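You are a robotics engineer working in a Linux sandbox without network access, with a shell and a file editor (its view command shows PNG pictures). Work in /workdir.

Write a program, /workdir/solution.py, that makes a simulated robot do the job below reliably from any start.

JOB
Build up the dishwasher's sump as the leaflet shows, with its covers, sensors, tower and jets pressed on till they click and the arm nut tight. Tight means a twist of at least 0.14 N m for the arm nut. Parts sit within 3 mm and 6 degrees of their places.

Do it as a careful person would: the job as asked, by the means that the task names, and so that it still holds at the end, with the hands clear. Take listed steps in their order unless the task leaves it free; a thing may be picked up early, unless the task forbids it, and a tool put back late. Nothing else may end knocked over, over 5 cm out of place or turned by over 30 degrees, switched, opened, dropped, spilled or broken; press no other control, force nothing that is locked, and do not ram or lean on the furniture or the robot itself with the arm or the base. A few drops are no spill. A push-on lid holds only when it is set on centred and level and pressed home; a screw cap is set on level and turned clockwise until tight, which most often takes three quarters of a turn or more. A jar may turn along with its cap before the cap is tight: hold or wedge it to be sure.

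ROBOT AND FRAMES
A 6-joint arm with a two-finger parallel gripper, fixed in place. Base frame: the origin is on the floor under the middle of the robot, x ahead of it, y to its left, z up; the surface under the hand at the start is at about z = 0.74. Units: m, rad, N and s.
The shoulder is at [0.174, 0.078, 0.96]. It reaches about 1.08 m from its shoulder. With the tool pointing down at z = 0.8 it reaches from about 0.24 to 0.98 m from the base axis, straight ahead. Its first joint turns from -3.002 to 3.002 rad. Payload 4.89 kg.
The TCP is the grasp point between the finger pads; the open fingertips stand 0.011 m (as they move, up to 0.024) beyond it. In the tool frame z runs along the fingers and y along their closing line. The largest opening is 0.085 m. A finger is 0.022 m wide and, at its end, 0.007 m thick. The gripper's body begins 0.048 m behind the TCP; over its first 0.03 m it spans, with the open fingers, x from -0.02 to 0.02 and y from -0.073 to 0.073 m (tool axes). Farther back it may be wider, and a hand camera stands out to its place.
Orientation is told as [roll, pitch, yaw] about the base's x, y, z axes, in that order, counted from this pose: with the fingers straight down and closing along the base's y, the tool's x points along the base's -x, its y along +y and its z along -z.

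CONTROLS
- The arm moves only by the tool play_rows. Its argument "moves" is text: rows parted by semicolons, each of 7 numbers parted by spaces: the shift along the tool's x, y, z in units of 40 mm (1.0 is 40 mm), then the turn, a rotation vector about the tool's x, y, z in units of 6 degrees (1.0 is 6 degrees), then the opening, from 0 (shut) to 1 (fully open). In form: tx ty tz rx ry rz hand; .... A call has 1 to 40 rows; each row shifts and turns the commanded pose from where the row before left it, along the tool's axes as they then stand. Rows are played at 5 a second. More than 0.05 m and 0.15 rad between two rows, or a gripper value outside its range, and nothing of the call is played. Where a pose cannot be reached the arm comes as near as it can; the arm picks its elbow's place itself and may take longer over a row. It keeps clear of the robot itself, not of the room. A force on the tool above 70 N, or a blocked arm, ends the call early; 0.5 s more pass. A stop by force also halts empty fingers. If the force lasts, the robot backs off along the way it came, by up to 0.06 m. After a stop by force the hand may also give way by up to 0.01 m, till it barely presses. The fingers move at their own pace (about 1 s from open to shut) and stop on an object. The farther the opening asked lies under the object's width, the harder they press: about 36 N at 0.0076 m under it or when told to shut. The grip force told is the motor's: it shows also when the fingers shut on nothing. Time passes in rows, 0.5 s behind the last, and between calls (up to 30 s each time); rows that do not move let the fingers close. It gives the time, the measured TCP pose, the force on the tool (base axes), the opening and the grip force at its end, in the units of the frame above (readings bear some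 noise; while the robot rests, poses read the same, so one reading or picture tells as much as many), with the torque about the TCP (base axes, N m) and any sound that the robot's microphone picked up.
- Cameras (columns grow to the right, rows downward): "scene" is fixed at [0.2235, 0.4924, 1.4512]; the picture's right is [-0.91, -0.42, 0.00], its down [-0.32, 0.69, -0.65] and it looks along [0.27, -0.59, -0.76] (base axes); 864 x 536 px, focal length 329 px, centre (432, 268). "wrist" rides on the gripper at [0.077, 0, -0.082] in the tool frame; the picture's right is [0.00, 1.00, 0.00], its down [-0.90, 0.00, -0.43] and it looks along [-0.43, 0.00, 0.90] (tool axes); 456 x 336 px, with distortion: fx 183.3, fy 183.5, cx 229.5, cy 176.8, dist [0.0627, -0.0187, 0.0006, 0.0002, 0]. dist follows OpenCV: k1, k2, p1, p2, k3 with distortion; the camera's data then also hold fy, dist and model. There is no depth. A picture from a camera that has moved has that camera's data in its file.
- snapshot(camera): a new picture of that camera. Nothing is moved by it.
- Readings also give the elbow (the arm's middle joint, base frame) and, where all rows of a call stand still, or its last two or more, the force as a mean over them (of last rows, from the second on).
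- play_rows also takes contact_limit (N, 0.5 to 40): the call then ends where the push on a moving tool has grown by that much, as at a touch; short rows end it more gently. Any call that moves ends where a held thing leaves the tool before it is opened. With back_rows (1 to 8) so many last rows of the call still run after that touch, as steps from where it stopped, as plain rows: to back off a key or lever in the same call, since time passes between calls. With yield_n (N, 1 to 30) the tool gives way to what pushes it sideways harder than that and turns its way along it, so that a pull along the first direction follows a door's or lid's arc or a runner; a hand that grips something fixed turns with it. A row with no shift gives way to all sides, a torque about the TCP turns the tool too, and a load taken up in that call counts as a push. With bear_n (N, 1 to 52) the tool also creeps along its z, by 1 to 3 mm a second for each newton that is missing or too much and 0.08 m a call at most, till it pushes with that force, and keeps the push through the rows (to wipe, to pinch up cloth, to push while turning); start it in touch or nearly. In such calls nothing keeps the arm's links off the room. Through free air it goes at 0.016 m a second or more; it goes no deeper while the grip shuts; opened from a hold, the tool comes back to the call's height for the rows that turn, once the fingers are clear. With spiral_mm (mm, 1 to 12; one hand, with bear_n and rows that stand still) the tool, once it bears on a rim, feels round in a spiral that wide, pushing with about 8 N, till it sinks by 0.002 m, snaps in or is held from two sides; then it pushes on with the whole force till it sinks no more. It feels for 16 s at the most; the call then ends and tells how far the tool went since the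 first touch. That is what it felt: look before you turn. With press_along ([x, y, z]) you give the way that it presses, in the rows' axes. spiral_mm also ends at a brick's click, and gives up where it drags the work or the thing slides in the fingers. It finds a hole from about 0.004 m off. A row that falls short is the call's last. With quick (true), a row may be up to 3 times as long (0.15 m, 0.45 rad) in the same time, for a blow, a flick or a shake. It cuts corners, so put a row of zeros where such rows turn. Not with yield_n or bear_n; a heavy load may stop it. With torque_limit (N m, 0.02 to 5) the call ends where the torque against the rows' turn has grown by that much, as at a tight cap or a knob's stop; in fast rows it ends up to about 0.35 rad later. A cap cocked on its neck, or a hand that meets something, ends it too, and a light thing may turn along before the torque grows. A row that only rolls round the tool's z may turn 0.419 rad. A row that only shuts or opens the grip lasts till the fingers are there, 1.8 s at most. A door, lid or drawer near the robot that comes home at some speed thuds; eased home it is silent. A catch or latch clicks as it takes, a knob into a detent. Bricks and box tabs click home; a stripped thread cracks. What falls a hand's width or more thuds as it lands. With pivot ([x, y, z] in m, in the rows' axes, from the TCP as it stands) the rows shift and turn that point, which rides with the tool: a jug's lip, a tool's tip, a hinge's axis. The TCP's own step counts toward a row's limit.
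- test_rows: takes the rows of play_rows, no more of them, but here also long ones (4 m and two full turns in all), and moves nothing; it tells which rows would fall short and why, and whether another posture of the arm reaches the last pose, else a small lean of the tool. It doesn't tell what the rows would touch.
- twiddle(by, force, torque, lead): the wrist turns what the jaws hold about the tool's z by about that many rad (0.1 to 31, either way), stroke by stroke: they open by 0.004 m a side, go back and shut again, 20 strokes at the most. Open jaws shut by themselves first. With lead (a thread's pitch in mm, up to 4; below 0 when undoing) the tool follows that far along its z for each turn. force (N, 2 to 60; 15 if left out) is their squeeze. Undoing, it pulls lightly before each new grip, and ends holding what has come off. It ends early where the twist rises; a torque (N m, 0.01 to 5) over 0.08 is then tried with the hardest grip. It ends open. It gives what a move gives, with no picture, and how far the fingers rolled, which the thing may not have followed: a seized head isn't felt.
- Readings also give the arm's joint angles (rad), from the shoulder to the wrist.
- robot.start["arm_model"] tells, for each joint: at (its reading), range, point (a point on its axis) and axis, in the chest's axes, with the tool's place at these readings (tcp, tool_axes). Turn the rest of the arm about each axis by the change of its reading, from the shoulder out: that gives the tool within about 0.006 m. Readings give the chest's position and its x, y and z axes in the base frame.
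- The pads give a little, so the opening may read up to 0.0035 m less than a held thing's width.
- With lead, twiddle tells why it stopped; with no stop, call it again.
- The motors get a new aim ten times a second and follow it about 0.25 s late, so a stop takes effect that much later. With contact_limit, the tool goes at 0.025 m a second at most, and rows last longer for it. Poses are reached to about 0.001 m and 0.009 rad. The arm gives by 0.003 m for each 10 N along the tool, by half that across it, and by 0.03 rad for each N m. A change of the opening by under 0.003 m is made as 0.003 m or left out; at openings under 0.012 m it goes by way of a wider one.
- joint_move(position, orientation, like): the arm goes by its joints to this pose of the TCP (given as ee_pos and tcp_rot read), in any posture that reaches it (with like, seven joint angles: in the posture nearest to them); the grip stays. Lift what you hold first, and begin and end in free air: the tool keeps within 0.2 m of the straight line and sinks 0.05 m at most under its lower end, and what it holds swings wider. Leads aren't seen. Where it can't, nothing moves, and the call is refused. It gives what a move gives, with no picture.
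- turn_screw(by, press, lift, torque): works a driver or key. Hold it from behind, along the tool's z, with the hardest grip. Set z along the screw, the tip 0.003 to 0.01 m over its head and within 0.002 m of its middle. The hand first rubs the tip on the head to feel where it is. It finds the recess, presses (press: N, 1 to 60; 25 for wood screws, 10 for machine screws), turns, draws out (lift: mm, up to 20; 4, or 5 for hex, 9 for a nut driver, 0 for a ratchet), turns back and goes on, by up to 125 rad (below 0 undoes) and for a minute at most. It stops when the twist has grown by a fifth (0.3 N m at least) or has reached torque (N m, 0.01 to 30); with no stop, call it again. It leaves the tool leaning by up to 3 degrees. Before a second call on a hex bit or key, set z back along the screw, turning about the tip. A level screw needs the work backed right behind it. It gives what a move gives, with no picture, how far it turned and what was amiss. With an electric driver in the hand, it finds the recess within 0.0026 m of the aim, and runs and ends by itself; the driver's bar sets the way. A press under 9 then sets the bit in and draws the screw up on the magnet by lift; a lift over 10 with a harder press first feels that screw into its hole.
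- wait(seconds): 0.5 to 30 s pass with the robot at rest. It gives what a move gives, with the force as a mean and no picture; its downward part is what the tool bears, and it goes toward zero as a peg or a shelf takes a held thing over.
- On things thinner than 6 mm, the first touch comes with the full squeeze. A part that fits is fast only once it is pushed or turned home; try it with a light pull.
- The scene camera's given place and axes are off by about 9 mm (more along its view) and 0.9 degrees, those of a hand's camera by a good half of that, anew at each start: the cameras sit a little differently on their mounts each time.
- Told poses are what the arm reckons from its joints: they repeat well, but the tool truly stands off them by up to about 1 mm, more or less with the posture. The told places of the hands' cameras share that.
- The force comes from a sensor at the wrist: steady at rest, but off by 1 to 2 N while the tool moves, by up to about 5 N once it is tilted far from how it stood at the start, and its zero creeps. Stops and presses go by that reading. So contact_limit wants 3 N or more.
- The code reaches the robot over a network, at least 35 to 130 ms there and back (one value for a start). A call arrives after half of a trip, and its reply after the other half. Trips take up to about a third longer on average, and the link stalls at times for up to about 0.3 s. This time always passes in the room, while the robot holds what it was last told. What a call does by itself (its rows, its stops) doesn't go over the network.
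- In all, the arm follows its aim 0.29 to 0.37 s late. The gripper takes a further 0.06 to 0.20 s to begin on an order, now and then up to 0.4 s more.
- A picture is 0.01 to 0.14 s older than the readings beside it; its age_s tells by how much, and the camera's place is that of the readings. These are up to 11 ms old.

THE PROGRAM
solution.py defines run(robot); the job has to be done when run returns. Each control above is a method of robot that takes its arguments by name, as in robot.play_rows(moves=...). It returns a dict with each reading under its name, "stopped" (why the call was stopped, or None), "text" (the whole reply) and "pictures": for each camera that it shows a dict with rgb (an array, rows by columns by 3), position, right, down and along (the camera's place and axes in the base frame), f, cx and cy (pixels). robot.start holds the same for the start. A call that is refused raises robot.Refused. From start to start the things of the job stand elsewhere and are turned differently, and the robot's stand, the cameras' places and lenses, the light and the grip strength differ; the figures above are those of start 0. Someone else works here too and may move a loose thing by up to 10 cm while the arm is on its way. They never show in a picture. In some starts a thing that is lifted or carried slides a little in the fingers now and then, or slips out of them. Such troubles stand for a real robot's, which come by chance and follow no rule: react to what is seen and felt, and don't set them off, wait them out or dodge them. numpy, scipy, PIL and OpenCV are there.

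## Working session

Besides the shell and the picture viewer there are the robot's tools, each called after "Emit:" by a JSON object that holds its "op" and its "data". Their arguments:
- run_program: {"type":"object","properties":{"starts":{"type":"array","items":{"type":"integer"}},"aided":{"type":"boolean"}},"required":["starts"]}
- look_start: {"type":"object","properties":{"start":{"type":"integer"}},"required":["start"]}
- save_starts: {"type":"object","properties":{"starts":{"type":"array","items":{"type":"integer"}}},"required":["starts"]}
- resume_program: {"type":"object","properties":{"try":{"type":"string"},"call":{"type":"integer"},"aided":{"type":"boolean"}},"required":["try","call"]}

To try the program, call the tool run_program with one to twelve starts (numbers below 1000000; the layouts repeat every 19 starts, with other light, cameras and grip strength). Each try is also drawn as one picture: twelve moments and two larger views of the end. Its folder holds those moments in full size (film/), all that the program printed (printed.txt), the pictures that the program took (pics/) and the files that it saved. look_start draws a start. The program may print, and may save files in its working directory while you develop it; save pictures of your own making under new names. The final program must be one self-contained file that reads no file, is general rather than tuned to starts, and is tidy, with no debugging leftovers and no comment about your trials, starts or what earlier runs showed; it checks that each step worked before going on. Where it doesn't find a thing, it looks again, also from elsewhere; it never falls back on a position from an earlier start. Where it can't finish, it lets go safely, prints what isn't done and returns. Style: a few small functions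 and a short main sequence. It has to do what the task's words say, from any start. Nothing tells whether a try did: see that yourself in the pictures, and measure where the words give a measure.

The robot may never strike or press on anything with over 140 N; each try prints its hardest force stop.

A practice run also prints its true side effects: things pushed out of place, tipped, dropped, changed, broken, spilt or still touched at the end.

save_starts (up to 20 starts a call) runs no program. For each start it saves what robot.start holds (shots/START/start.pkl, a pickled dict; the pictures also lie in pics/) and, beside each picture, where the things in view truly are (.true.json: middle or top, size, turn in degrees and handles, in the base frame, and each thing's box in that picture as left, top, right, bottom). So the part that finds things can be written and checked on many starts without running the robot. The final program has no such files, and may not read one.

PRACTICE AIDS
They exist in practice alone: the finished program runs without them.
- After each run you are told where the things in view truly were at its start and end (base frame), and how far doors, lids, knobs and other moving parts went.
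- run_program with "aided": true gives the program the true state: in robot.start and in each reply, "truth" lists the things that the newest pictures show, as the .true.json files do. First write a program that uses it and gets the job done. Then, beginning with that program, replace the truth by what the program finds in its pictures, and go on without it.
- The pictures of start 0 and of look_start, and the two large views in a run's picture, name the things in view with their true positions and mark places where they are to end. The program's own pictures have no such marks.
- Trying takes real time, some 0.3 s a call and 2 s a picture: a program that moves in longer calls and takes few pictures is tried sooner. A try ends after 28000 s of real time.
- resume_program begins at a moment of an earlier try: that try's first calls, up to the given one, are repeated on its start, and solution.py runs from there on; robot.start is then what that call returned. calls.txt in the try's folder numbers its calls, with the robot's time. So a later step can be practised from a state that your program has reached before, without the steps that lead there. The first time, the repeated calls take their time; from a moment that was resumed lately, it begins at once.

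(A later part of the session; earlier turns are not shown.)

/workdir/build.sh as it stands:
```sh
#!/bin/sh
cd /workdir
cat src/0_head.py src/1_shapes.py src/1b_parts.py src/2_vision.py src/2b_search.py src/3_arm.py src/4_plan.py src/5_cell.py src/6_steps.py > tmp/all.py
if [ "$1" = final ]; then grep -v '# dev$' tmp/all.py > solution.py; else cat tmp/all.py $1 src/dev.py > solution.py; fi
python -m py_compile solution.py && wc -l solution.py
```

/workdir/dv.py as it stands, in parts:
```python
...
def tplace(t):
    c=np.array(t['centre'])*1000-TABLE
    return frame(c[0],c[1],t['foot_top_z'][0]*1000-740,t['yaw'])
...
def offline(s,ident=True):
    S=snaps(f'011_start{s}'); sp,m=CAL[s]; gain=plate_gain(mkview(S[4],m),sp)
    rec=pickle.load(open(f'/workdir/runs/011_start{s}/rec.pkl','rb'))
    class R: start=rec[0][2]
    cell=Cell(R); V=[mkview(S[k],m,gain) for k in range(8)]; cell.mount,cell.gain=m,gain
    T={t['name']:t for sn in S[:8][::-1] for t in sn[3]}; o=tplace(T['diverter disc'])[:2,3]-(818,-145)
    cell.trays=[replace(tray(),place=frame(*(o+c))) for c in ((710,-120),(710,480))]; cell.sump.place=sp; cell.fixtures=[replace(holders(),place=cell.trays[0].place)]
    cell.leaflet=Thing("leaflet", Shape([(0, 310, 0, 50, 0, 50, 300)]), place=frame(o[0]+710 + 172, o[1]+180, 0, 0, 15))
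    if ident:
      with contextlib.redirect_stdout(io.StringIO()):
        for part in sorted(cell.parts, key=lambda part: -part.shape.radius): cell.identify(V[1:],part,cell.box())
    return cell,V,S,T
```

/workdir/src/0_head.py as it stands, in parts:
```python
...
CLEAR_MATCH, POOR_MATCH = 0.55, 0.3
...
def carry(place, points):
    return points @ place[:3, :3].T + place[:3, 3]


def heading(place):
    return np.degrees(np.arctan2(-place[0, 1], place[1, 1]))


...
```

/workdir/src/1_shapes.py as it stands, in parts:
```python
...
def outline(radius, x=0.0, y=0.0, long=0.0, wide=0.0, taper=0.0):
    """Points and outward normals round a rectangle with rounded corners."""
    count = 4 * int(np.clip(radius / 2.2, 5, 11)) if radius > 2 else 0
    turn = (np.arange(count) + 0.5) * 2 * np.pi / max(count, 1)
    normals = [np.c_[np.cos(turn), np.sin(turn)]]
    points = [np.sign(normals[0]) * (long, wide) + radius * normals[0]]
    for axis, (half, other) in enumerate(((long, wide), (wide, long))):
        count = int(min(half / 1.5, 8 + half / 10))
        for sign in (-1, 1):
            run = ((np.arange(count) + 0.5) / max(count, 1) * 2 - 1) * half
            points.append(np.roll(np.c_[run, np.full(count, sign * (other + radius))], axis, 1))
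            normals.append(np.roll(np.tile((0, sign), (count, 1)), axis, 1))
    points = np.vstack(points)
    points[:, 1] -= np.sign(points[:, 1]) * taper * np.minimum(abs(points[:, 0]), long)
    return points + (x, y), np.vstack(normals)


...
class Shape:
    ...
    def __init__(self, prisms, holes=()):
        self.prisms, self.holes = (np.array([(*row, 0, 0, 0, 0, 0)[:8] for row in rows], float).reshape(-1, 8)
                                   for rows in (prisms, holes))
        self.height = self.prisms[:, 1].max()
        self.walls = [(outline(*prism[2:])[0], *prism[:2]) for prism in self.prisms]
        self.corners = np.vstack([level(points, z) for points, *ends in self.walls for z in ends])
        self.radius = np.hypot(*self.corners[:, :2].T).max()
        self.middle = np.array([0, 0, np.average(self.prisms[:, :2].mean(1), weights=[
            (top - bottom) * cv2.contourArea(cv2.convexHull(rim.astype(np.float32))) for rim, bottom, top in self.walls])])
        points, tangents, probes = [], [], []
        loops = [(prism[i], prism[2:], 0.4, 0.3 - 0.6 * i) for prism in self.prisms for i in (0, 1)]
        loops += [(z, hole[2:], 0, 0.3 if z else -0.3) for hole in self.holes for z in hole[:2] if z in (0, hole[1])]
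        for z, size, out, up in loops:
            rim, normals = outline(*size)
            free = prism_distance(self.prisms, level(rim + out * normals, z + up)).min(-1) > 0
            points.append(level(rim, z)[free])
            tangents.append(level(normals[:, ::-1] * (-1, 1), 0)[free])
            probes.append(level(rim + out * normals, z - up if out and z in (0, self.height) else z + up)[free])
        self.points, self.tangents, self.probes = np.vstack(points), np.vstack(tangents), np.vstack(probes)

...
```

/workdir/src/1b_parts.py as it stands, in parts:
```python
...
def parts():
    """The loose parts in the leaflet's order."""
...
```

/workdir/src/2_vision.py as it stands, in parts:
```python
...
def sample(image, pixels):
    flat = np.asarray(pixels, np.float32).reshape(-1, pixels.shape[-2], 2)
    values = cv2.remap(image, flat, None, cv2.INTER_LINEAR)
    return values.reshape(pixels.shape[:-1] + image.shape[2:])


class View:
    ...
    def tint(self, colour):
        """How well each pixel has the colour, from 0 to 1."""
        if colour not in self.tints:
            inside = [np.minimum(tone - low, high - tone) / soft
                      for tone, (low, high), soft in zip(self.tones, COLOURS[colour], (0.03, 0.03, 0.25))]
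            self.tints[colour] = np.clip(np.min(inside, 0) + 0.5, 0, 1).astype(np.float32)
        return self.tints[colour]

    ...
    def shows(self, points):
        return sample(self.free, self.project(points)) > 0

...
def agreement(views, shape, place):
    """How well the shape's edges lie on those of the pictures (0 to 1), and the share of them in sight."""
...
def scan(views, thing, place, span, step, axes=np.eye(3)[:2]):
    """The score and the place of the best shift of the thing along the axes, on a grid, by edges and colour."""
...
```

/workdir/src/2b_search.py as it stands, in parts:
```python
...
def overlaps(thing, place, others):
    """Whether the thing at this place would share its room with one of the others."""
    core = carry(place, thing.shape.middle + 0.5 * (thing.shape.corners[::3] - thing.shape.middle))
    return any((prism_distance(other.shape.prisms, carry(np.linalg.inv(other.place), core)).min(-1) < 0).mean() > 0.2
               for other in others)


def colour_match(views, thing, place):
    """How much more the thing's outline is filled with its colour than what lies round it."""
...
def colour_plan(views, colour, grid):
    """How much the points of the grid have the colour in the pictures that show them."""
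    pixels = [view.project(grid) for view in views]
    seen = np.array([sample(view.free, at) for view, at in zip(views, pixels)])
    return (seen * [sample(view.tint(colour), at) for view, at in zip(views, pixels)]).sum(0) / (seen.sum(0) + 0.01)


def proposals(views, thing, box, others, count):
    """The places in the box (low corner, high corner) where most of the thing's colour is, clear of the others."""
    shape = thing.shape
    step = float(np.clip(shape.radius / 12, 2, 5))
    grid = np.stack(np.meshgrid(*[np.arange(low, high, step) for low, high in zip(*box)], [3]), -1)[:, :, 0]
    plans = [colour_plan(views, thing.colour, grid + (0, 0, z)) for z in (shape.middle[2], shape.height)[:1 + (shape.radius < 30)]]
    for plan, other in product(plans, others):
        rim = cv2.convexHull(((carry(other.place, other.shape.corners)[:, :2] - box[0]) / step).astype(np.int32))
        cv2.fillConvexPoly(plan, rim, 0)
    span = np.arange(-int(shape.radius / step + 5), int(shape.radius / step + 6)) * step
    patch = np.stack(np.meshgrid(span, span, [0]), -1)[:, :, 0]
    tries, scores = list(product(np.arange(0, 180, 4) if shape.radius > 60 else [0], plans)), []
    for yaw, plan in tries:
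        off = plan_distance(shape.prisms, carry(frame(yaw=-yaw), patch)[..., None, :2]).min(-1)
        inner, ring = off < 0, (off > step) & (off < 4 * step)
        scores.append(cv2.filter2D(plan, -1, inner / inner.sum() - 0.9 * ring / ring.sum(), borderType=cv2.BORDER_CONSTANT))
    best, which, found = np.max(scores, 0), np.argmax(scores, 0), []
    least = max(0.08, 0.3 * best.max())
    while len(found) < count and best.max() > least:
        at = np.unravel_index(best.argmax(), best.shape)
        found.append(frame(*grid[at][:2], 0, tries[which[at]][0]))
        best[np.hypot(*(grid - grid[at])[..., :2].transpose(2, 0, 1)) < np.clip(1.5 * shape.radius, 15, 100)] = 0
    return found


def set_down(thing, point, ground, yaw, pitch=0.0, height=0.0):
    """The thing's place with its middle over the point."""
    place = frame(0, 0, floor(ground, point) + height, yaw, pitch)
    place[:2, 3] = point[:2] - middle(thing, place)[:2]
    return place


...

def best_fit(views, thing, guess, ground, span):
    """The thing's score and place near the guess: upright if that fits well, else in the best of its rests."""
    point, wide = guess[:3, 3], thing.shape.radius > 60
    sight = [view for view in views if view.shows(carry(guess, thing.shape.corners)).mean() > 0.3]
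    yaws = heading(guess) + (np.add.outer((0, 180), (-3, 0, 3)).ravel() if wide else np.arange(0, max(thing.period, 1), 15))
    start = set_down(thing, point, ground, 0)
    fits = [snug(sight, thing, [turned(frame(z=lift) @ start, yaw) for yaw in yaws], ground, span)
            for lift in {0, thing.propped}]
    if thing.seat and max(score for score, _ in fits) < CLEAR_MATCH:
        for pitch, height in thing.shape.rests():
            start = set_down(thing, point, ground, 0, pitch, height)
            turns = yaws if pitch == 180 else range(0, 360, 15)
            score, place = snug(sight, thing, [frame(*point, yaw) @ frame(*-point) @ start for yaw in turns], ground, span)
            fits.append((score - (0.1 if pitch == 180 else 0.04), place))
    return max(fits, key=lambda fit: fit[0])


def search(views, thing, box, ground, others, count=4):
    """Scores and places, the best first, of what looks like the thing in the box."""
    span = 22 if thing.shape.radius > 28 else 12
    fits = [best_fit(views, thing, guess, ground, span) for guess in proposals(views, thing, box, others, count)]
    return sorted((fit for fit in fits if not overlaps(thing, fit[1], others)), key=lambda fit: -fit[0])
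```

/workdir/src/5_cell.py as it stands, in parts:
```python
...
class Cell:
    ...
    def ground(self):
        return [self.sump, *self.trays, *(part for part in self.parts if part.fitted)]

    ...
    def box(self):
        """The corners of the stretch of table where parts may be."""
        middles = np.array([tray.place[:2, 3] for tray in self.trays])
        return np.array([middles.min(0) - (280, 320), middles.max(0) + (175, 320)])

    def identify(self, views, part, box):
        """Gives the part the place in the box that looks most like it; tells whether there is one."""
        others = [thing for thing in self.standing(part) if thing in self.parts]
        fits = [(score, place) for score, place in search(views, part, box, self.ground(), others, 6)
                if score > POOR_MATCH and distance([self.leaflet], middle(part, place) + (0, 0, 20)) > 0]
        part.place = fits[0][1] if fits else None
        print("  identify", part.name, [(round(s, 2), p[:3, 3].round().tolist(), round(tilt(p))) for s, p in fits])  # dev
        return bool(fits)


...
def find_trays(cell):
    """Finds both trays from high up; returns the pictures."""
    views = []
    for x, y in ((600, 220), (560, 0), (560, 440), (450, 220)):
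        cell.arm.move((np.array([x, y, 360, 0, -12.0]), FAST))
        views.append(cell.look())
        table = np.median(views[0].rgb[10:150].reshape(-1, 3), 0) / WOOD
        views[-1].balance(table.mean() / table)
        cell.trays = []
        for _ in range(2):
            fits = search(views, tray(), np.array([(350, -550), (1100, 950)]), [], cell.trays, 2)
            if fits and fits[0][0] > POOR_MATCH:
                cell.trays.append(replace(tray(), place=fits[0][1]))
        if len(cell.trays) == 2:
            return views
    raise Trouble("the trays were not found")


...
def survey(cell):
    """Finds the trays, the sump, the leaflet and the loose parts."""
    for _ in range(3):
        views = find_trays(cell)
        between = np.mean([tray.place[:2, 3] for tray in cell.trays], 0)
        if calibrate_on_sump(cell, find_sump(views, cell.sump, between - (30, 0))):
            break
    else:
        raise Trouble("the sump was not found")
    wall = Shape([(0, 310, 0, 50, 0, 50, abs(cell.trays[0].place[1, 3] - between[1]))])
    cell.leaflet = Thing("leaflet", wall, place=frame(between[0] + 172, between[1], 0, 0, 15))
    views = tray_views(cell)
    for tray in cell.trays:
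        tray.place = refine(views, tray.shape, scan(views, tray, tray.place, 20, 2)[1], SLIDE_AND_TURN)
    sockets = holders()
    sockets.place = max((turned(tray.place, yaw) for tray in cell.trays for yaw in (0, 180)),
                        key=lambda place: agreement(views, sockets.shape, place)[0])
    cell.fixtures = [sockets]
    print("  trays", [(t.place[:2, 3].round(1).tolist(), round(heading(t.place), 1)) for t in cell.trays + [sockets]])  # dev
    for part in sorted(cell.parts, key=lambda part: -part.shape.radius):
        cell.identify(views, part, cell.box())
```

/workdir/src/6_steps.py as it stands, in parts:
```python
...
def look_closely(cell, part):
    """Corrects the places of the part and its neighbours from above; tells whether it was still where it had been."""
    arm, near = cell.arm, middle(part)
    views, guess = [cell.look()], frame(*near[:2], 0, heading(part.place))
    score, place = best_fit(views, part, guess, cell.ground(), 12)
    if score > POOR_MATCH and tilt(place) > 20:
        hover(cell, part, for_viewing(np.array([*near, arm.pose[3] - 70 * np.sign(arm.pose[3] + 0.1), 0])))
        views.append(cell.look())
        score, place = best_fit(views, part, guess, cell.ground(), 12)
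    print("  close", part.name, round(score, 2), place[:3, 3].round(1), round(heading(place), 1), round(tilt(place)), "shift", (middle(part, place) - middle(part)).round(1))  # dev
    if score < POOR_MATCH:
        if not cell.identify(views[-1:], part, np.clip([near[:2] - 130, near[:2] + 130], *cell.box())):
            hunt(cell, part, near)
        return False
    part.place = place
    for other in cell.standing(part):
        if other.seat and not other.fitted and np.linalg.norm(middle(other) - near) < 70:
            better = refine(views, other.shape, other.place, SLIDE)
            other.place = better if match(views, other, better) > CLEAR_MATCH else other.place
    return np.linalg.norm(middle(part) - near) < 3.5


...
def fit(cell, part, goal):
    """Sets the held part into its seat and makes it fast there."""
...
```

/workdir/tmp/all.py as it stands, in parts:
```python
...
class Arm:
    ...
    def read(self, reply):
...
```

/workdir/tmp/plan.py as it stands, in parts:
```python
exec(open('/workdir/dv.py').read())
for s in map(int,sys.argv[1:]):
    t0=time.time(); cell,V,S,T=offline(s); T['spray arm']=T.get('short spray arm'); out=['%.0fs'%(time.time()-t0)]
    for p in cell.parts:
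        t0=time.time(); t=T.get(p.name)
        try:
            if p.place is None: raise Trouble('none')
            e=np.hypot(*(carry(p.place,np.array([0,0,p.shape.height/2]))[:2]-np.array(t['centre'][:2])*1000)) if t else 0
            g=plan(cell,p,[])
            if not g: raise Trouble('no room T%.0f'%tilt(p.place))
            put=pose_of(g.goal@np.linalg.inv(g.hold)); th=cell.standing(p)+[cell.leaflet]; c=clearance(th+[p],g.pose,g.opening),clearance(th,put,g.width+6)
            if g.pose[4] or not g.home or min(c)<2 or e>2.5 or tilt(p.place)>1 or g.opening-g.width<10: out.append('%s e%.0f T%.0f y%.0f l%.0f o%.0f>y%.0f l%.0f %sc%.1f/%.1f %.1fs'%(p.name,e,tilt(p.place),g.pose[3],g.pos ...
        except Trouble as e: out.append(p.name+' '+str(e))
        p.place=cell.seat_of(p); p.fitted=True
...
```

View /workdir/tmp/a.jpg

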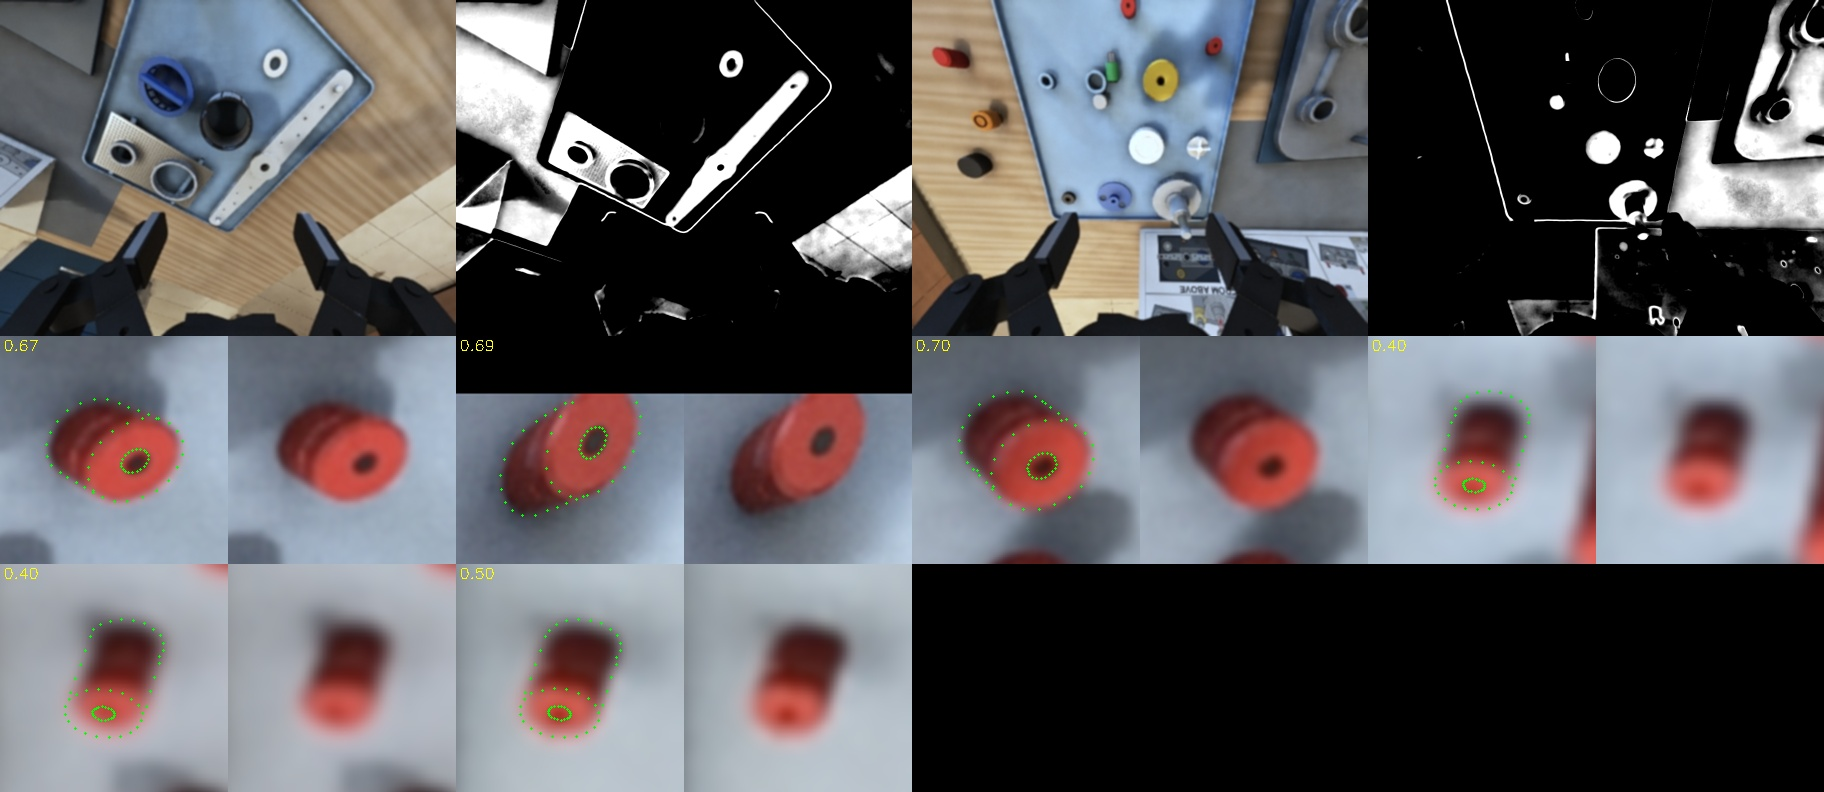

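```bash
cd /workdir && sed -i 's/count = 4 \* int(np.clip(radius \/ 2.2, 5, 11)) if radius > 2 else 0/count = 4 * int(1.85 * np.sqrt(radius))/' src/1_shapes.py && cat > tmp/a.py <<'E'
exec(open('/workdir/dv.py').read())
cell,V,S,T=offline(3,False)
for p in sorted(cell.parts, key=lambda part: -part.shape.radius):
    if p.colour=='white':
        oth=[x for x in cell.parts if x is not p and x.place is not None]
        print(p.name,T.get(p.name,{}).get('centre'),[g[:2,3].tolist() for g in proposals(V[1:],p,cell.box(),oth,12)])
        cell.identify(V[1:],p,cell.box())
    else:
        with contextlib.redirect_stdout(io.StringIO()): cell.identify(V[1:],p,cell.box())
p=cell.parts[14]; q=tplace(T['arm bearing'])
print([(v.shows(carry(q,p.shape.corners)).mean().round(2),round(agreement([v],p.shape,q)[0],2),round(colour_match([v],p,q),2)) for v in V[1:]])
p=cell.parts[1]; q=tplace(T['drain rotor'])
print([(v.shows(carry(q,p.shape.corners)).mean().round(2),round(agreement([v],p.shape,q)[0],2),round(colour_match([v],p,q),2)) for v in V[1:]])
E
python tmp/a.py 2>&1 | sed 's/np.float64//g;s/np.float32//g;s/array//g' | cut -c1-400
```

```text
spray arm None [[760.0, 620.0], [860.0, 620.0], [660.0, 625.0], [755.0, 210.0], [845.0, 100.0], [900.0, 255.0], [635.0, 235.0], [825.0, 375.0], [745.0, 105.0], [905.0, 435.0], [750.0, 845.0]]
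  identify spray arm [((0.64), [760.0, 618.0, 4.0], 0)]
drain cover [0.78, -0.045, 0.754] [[780.0, -44.0], [918.0, 442.0], [644.0, 832.0], [496.0, 56.0], [804.0, 832.0], [690.0, 834.0], [746.0, 296.0], [698.0, 126.0], [766.0, 832.0], [724.0, 836.0], [766.0, 94.0], [774.0, 142.0]]
  identify drain cover [((0.61), [780.0, -45.0, 4.0], 0), ((0.3), [928.0, 461.0, 22.0], 90)]
drain rotor [0.78, 0.022, 0.758] [[630.0, 836.0], [922.0, 448.0], [488.0, 36.0], [660.0, 544.0], [494.0, 112.0], [922.0, 426.0], [784.0, 24.0], [652.0, 838.0], [724.0, 840.0], [532.0, 58.0], [686.0, 838.0], [818.0, 838.0]]
  identify drain rotor [((0.31), [657.0, 546.0, 32.0], 180)]
arm bearing [0.658, 0.547, 0.747] [[926.0, 448.0], [492.0, 104.0], [522.0, 44.0], [490.0, 28.0], [926.0, 424.0], [492.0, 52.0], [910.0, 8.0], [906.0, 626.0], [626.0, 842.0], [760.0, 86.0], [922.0, 110.0], [624.0, 132.0]]
  identify arm bearing [((0.38), [935.0, 455.0, 13.0], 90)]
float stop [0.726, -0.102, 0.751] [[622.0, 842.0], [928.0, 52.0], [486.0, 26.0], [530.0, 52.0], [910.0, 8.0], [488.0, 106.0], [926.0, 444.0], [904.0, 624.0], [652.0, 842.0], [728.0, 840.0], [678.0, 842.0], [696.0, 844.0]]
  identify float stop []
[((1.0), (0.71), (0.73)), ((1.0), (0.63), (0.72)), ((1.0), (0.43), (0.57)), ((0.0), 0.0, (0.0)), ((0.0), 0.0, (0.0)), ((0.0), 0.0, (0.0)), ((0.0), 0.0, (0.0))]
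[((0.0), 0.0, (0.0)), ((0.0), 0.0, (0.0)), ((0.0), 0.0, (0.0)), ((1.0), (0.33), (0.7)), ((1.0), (0.32), (0.72)), ((1.0), (0.26), (0.68)), ((1.0), (0.42), (0.73))]
```

```bash
cd /workdir && python - <<'E'
s=open('src/2b_search.py').read()
s=s.replace(", borderType=cv2.BORDER_CONSTANT))","))")
s=s.replace("return (seen * [sample(view.tint(colour), at) for view, at in zip(views, pixels)]).sum(0) / (seen.sum(0) + 0.01)",
"return ((seen * [sample(view.tint(colour), at) for view, at in zip(views, pixels)]).sum(0) + 0.01) / (seen.sum(0) + 0.03)")
a=s.index('def search(')
s=s[:a]+'''def search(views, thing, box, ground, others):
    """Scores and places, the best first, of what looks like the thing in the box."""
    span = 22 if thing.shape.radius > 28 else 12

    def promise(guess):
        place = set_down(thing, guess[:3, 3], ground, heading(guess))
        return scan(in_sight(views, thing, place), thing, place, span, 2)[0]

    guesses = sorted(proposals(views, thing, box, others, 4 if thing.shape.radius > 60 else 16), key=promise)[-4:]
    fits = [best_fit(views, thing, guess, ground, span) for guess in guesses]
    return sorted((fit for fit in fits if not overlaps(thing, fit[1], others)), key=lambda fit: -fit[0])
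'''
s=s.replace('''    sight = [view for view in views if view.shows(carry(guess, thing.shape.corners)).mean() > 0.3]
''','''    sight = in_sight(views, thing, guess)
''')
s=s.replace('''def best_fit(''','''def in_sight(views, thing, place):
    return [view for view in views if view.shows(carry(place, thing.shape.corners)).mean() > 0.3]


def best_fit(''')
open('src/2b_search.py','w').write(s)
s=open('src/5_cell.py').read()
s=s.replace("def identify(self, views, part, box):","def identify(self, views, part, box, least=POOR_MATCH):").replace("self.ground(), others, 6)","self.ground(), others)").replace("if score > POOR_MATCH and distance","if score > least and distance").replace("[], cell.trays, 2)","[], cell.trays)")
s=s.replace('''    for part in sorted(cell.parts, key=lambda part: -part.shape.radius):
        cell.identify(views, part, cell.box())
''','''    identify_all(cell, views)


def identify_all(cell, views):
    """Places first the parts that are plain to see, the large before the small, and then the rest."""
    for least, part in product((0.45, POOR_MATCH), sorted(cell.parts, key=lambda part: -part.shape.radius)):
        if part.place is None:
            cell.identify(views, part, cell.box(), least)
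''')
open('src/5_cell.py','w').write(s)
s=open('dv.py').read()
s=s.replace("for part in sorted(cell.parts, key=lambda part: -part.shape.radius): cell.identify(V[1:],part,cell.box())","identify_all(cell,V[1:])")
open('dv.py','w').write(s)
E
(python tmp/plan.py 2 3 4 5 8 10 > tmp/o1 2>&1 & python tmp/plan.py 11 12 13 14 16 18 > tmp/o2 2>&1; wait); cat tmp/o1 tmp/o2 | sed -E 's/\| (flat screen|spray arm|fine filter) e[012] [^|]*//g'; ./build.sh
```

```text
2 12s | heat probe e2 T90 y72 l55 o13>y70 l-35 c2.4/4.8 4.9s 
3 17s | heat probe e1 T90 y-87 l0 o13>y-90 l0 SPOT c4.6/4.5 0.8s 
4 14s | heat probe e1 T90 y-47 l-40 o13>y-63 l50 c2.2/4.0 4.5s 
5 13s | heat probe e1 T90 y-44 l-45 o13>y-56 l45 c2.9/5.0 2.7s 
8 14s | heat probe e0 T90 y43 l55 o13>y41 l-35 c2.4/4.8 4.9s 
10 13s | heat probe e0 T90 y43 l-45 o13>y90 l45 c2.9/5.0 5.3s 
11 14s | heat probe e1 T90 y-32 l0 o13>y-30 l0 SPOT c4.4/4.5 0.9s 
12 13s | heat probe e2 T90 y90 l55 o13>y93 l-35 c2.4/4.8 5.2s 
13 14s | heat probe e2 T90 y-133 l60 o13>y-135 l-30 c2.6/5.3 4.9s 
14 14s | heat probe e1 T90 y75 l60 o13>y66 l-30 c2.2/5.5 5.1s | second end jet e0 T90 y177 l60 o13>y171 l-30 c1.9/1.6 6.5s
16 13s | heat probe e11 T0 y0 l0 o13>y-0 l0 c16.1/5.0 0.0s 
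18 12s | heat probe e1 T90 y115 l55 o13>y112 l-35 c2.4/4.8 5.2s | arm nut e0 T0 y90 l0 o6>y172 l0 c3.2/13.3 0.6s
1346 solution.py
```

```bash
cd /workdir && python - <<'E'
s=open('src/2b_search.py').read()
s=s.replace("def best_fit(views, thing, guess, ground, span):","def best_fit(views, thing, guess, ground, span, enough=CLEAR_MATCH):").replace("for score, _ in fits) < CLEAR_MATCH","for score, _ in fits) < enough")
open('src/2b_search.py','w').write(s)
s=open('src/6_steps.py').read()
s=s.replace("cell.ground(), 12)","cell.ground(), 12, enough=0.7)")
open('src/6_steps.py','w').write(s)
E
./build.sh
```

```text
1346 solution.py
```

Emit:
{"op": "run_program", "data": {"starts": [0,3,10], "aided": true}}

```text
start 0: the program ran to its end; ended at 570 s after 306 calls; force stops 2, the hardest at 70 N; side effects: none; picture: runs/013_start0/film.png
truly, at the start (base frame, m): dishwasher sump middle [0.648, 0.182, 0.767], turned -87.0 degrees; check valve middle [0.612, -0.233, 0.757], turned 26.0 degrees; drain rotor middle [0.73, -0.028, 0.758], turned -90.0 degrees; flood float middle [0.664, -0.013, 0.754], turned 49.0 degrees; diverter gear middle [0.824, -0.283, 0.744], turned 13.0 degrees; diverter disc middle [0.818, -0.145, 0.751], turned -90.0 degrees; fine filter middle [0.671, 0.481, 0.768], turned -109.0 degrees; flat screen middle [0.805, 0.44, 0.758], turned -90.0 degrees; coarse filter middle [0.685, 0.398, 0.766], turned -90.0 degrees; arm bearing middle [0.59, 0.519, 0.747], turned 93.0 degrees; short spray arm middle [0.71, 0.568, 0.755], turned 0.0 degrees; valve cap middle [0.767, -0.32, 0.75], turned -39.0 degrees; drain cover middle [0.727, -0.111, 0.754], turned 169.0 degrees; float stop middle [0.668, -0.299, 0.747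], turned 151.0 degrees; soil sensor middle [0.708, -0.231, 0.757], turned -3.0 degrees; heat probe middle [0.72, -0.19, 0.751], turned 80.0 degrees
truly, at the end (base frame, m): dishwasher sump middle [0.648, 0.182, 0.767], turned -87.0 degrees; flood float middle [0.719, 0.15, 0.77], turned 46.0 degrees; fine filter middle [0.645, 0.257, 0.785], turned -107.0 degrees; flat screen middle [0.646, 0.225, 0.802], turned -87.0 degrees; coarse filter middle [0.645, 0.257, 0.805], turned -91.0 degrees; arm bearing middle [0.648, 0.183, 0.831], turned 97.0 degrees; short spray arm middle [0.58, 0.328, 0.756], turned -3.0 degrees; valve cap middle [0.683, 0.084, 0.782], turned -36.0 degrees; drain cover middle [0.604, 0.092, 0.783], turned 171.0 degrees; float stop middle [0.719, 0.15, 0.792], turned 155.0 degrees; soil sensor middle [0.576, 0.174, 0.775], turned -61.0 degrees; heat probe middle [0.572, 0.239, 0.777], turned 80.0 degrees; spray tower middle [0.648, 0.182, 0.816], turned -87.0 degrees; arm nut middle [0.592, 0.44, 0.751], turned -90.0 degrees; end jet middle [0.606, -0.074, 0.75], turned -115.0 degrees; blue filter tray middle [0.71, 0.48, 0.746], turned -90.0 degrees
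sim 570 wall 2393 spray arm: the hand has no room to take it
spray arm: the hand has no room to take it
Stopped: the spray arm could not be fitted. Not fitted: spray arm, arm nut, first end jet, second end jet.

start 3: the program ran to its end; ended at 657 s after 343 calls; force stops 1, the hardest at 88 N; side effects: su arm is still touched; su nut is still touched; picture: runs/013_start3/film.png
truly, at the start (base frame, m): dishwasher sump middle [0.697, 0.241, 0.767], turned -86.0 degrees; check valve middle [0.685, -0.259, 0.753], turned 163.0 degrees; drain rotor middle [0.78, 0.022, 0.758], turned -90.0 degrees; flood float middle [0.704, -0.03, 0.754], turned 58.0 degrees; diverter gear middle [0.868, -0.167, 0.748], turned -90.0 degrees; diverter disc middle [0.868, -0.095, 0.751], turned -90.0 degrees; fine filter middle [0.735, 0.535, 0.768], turned -90.0 degrees; flat screen middle [0.855, 0.49, 0.758], turned -90.0 degrees; coarse filter middle [0.745, 0.463, 0.766], turned 91.0 degrees; arm bearing middle [0.658, 0.547, 0.747], turned 106.0 degrees; short spray arm middle [0.76, 0.618, 0.755], turned 0.0 degrees; valve cap middle [0.813, -0.287, 0.75], turned -33.0 degrees; drain cover middle [0.78, -0.045, 0.754], turned -90.0 degrees; float stop middle [0.726, -0.102, 0.751], turned -32.0 degrees; soil sensor middle [0.749, -0.242, 0.753], turned -18.0 degrees; heat probe middle [0.69, -0.085, 0.751], turned 169.0 degrees
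truly, at the end (base frame, m): dishwasher sump middle [0.697, 0.241, 0.767], turned -86.0 degrees; flood float middle [0.77, 0.21, 0.77], turned 61.0 degrees; diverter disc middle [0.697, 0.241, 0.776], turned -86.0 degrees; fine filter middle [0.692, 0.317, 0.785], turned -86.0 degrees; flat screen middle [0.524, 0.321, 0.894], turned -153.0 degrees; coarse filter middle [0.69, 0.316, 0.811], turned 95.0 degrees; short spray arm middle [0.485, 0.302, 0.941], turned -36.0 degrees; valve cap middle [0.734, 0.143, 0.782], turned -30.0 degrees; drain cover middle [0.656, 0.15, 0.783], turned -86.0 degrees; float stop middle [0.77, 0.21, 0.792], turned -43.0 degrees; soil sensor middle [0.626, 0.231, 0.775], turned -13.0 degrees; heat probe middle [0.621, 0.296, 0.777], turned 170.0 degrees; spray tower middle [0.486, 0.302, 0.912], turned -24.0 degrees; arm nut middle [0.486, 0.302, 0.957], turned 138.0 degrees; end jet middle [0.672, 0.026, 0.75], turned -153.0 degrees; end jet middle [0.64, -0.065, 0.75], turned -90.0 degrees
sim 657 wall 3577 arm nut: it does not come tight
Stopped: a move ended early: stopped in row 9: the force on the tool passed its limit at 88 N (the readings are from after the stop); the commanded pose is now the measured one. Not fitted: arm nut, first end jet, second end jet.

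start 10: the program ran to its end; ended at 528 s after 238 calls; force stops 0; side effects: none; picture: runs/013_start10/film.png
truly, at the start (base frame, m): dishwasher sump middle [0.67, 0.33, 0.767], turned -90.0 degrees; check valve middle [0.705, -0.18, 0.753], turned 5.0 degrees; drain rotor middle [0.73, 0.122, 0.758], turned -90.0 degrees; flood float middle [0.624, 0.091, 0.754], turned 114.0 degrees; diverter gear middle [0.818, -0.067, 0.748], turned -90.0 degrees; diverter disc middle [0.818, 0.005, 0.751], turned -90.0 degrees; fine filter middle [0.672, 0.636, 0.768], turned -123.0 degrees; flat screen middle [0.805, 0.59, 0.758], turned -90.0 degrees; coarse filter middle [0.685, 0.548, 0.766], turned -90.0 degrees; arm bearing middle [0.592, 0.65, 0.747], turned -90.0 degrees; short spray arm middle [0.71, 0.718, 0.755], turned 0.0 degrees; valve cap middle [0.628, -0.19, 0.75], turned -137.0 degrees; drain cover middle [0.713, 0.039, 0.754], turned 131.0 degrees; float stop middle [0.735, -0.089, 0.751], turned -109.0 degrees; soil sensor middle [0.78, -0.168, 0.753], turned 57.0 degrees; heat probe middle [0.63, -0.125, 0.747], turned 41.0 degrees
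truly, at the end (base frame, m): dishwasher sump middle [0.67, 0.33, 0.767], turned -90.0 degrees; flood float middle [0.741, 0.294, 0.77], turned 112.0 degrees; diverter gear middle [0.818, -0.067, 0.748], turned -90.0 degrees; diverter disc middle [0.818, 0.005, 0.751], turned -90.0 degrees; fine filter middle [0.672, 0.636, 0.768], turned -123.0 degrees; flat screen middle [0.805, 0.59, 0.758], turned -90.0 degrees; coarse filter middle [0.685, 0.548, 0.766], turned -90.0 degrees; arm bearing middle [0.592, 0.65, 0.747], turned -90.0 degrees; short spray arm middle [0.71, 0.718, 0.755], turned 0.0 degrees; valve cap middle [0.7, 0.23, 0.782], turned -137.0 degrees; drain cover middle [0.622, 0.242, 0.783], turned 132.0 degrees; float stop middle [0.74, 0.294, 0.792], turned -109.0 degrees; soil sensor middle [0.78, -0.168, 0.753], turned 57.0 degrees; heat probe middle [0.469, 0.449, 0.754], turned 45.0 degrees; spray tower middle [0.815, 0.102, 0.788], turned -90.0 degrees; arm nut middle [0.586, 0.567, 0.751], turned -152.0 degrees
sim 528 wall 2476 heat probe: it does not go down into its place
heat probe: it does not go down into its place
Stopped: the heat probe could not be fitted. Not fitted: heat probe, soil sensor, diverter gear, diverter disc, spray tower, fine filter, flat screen, coarse filter, arm bearing, spray arm, arm nut, first end jet, second end jet.
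```

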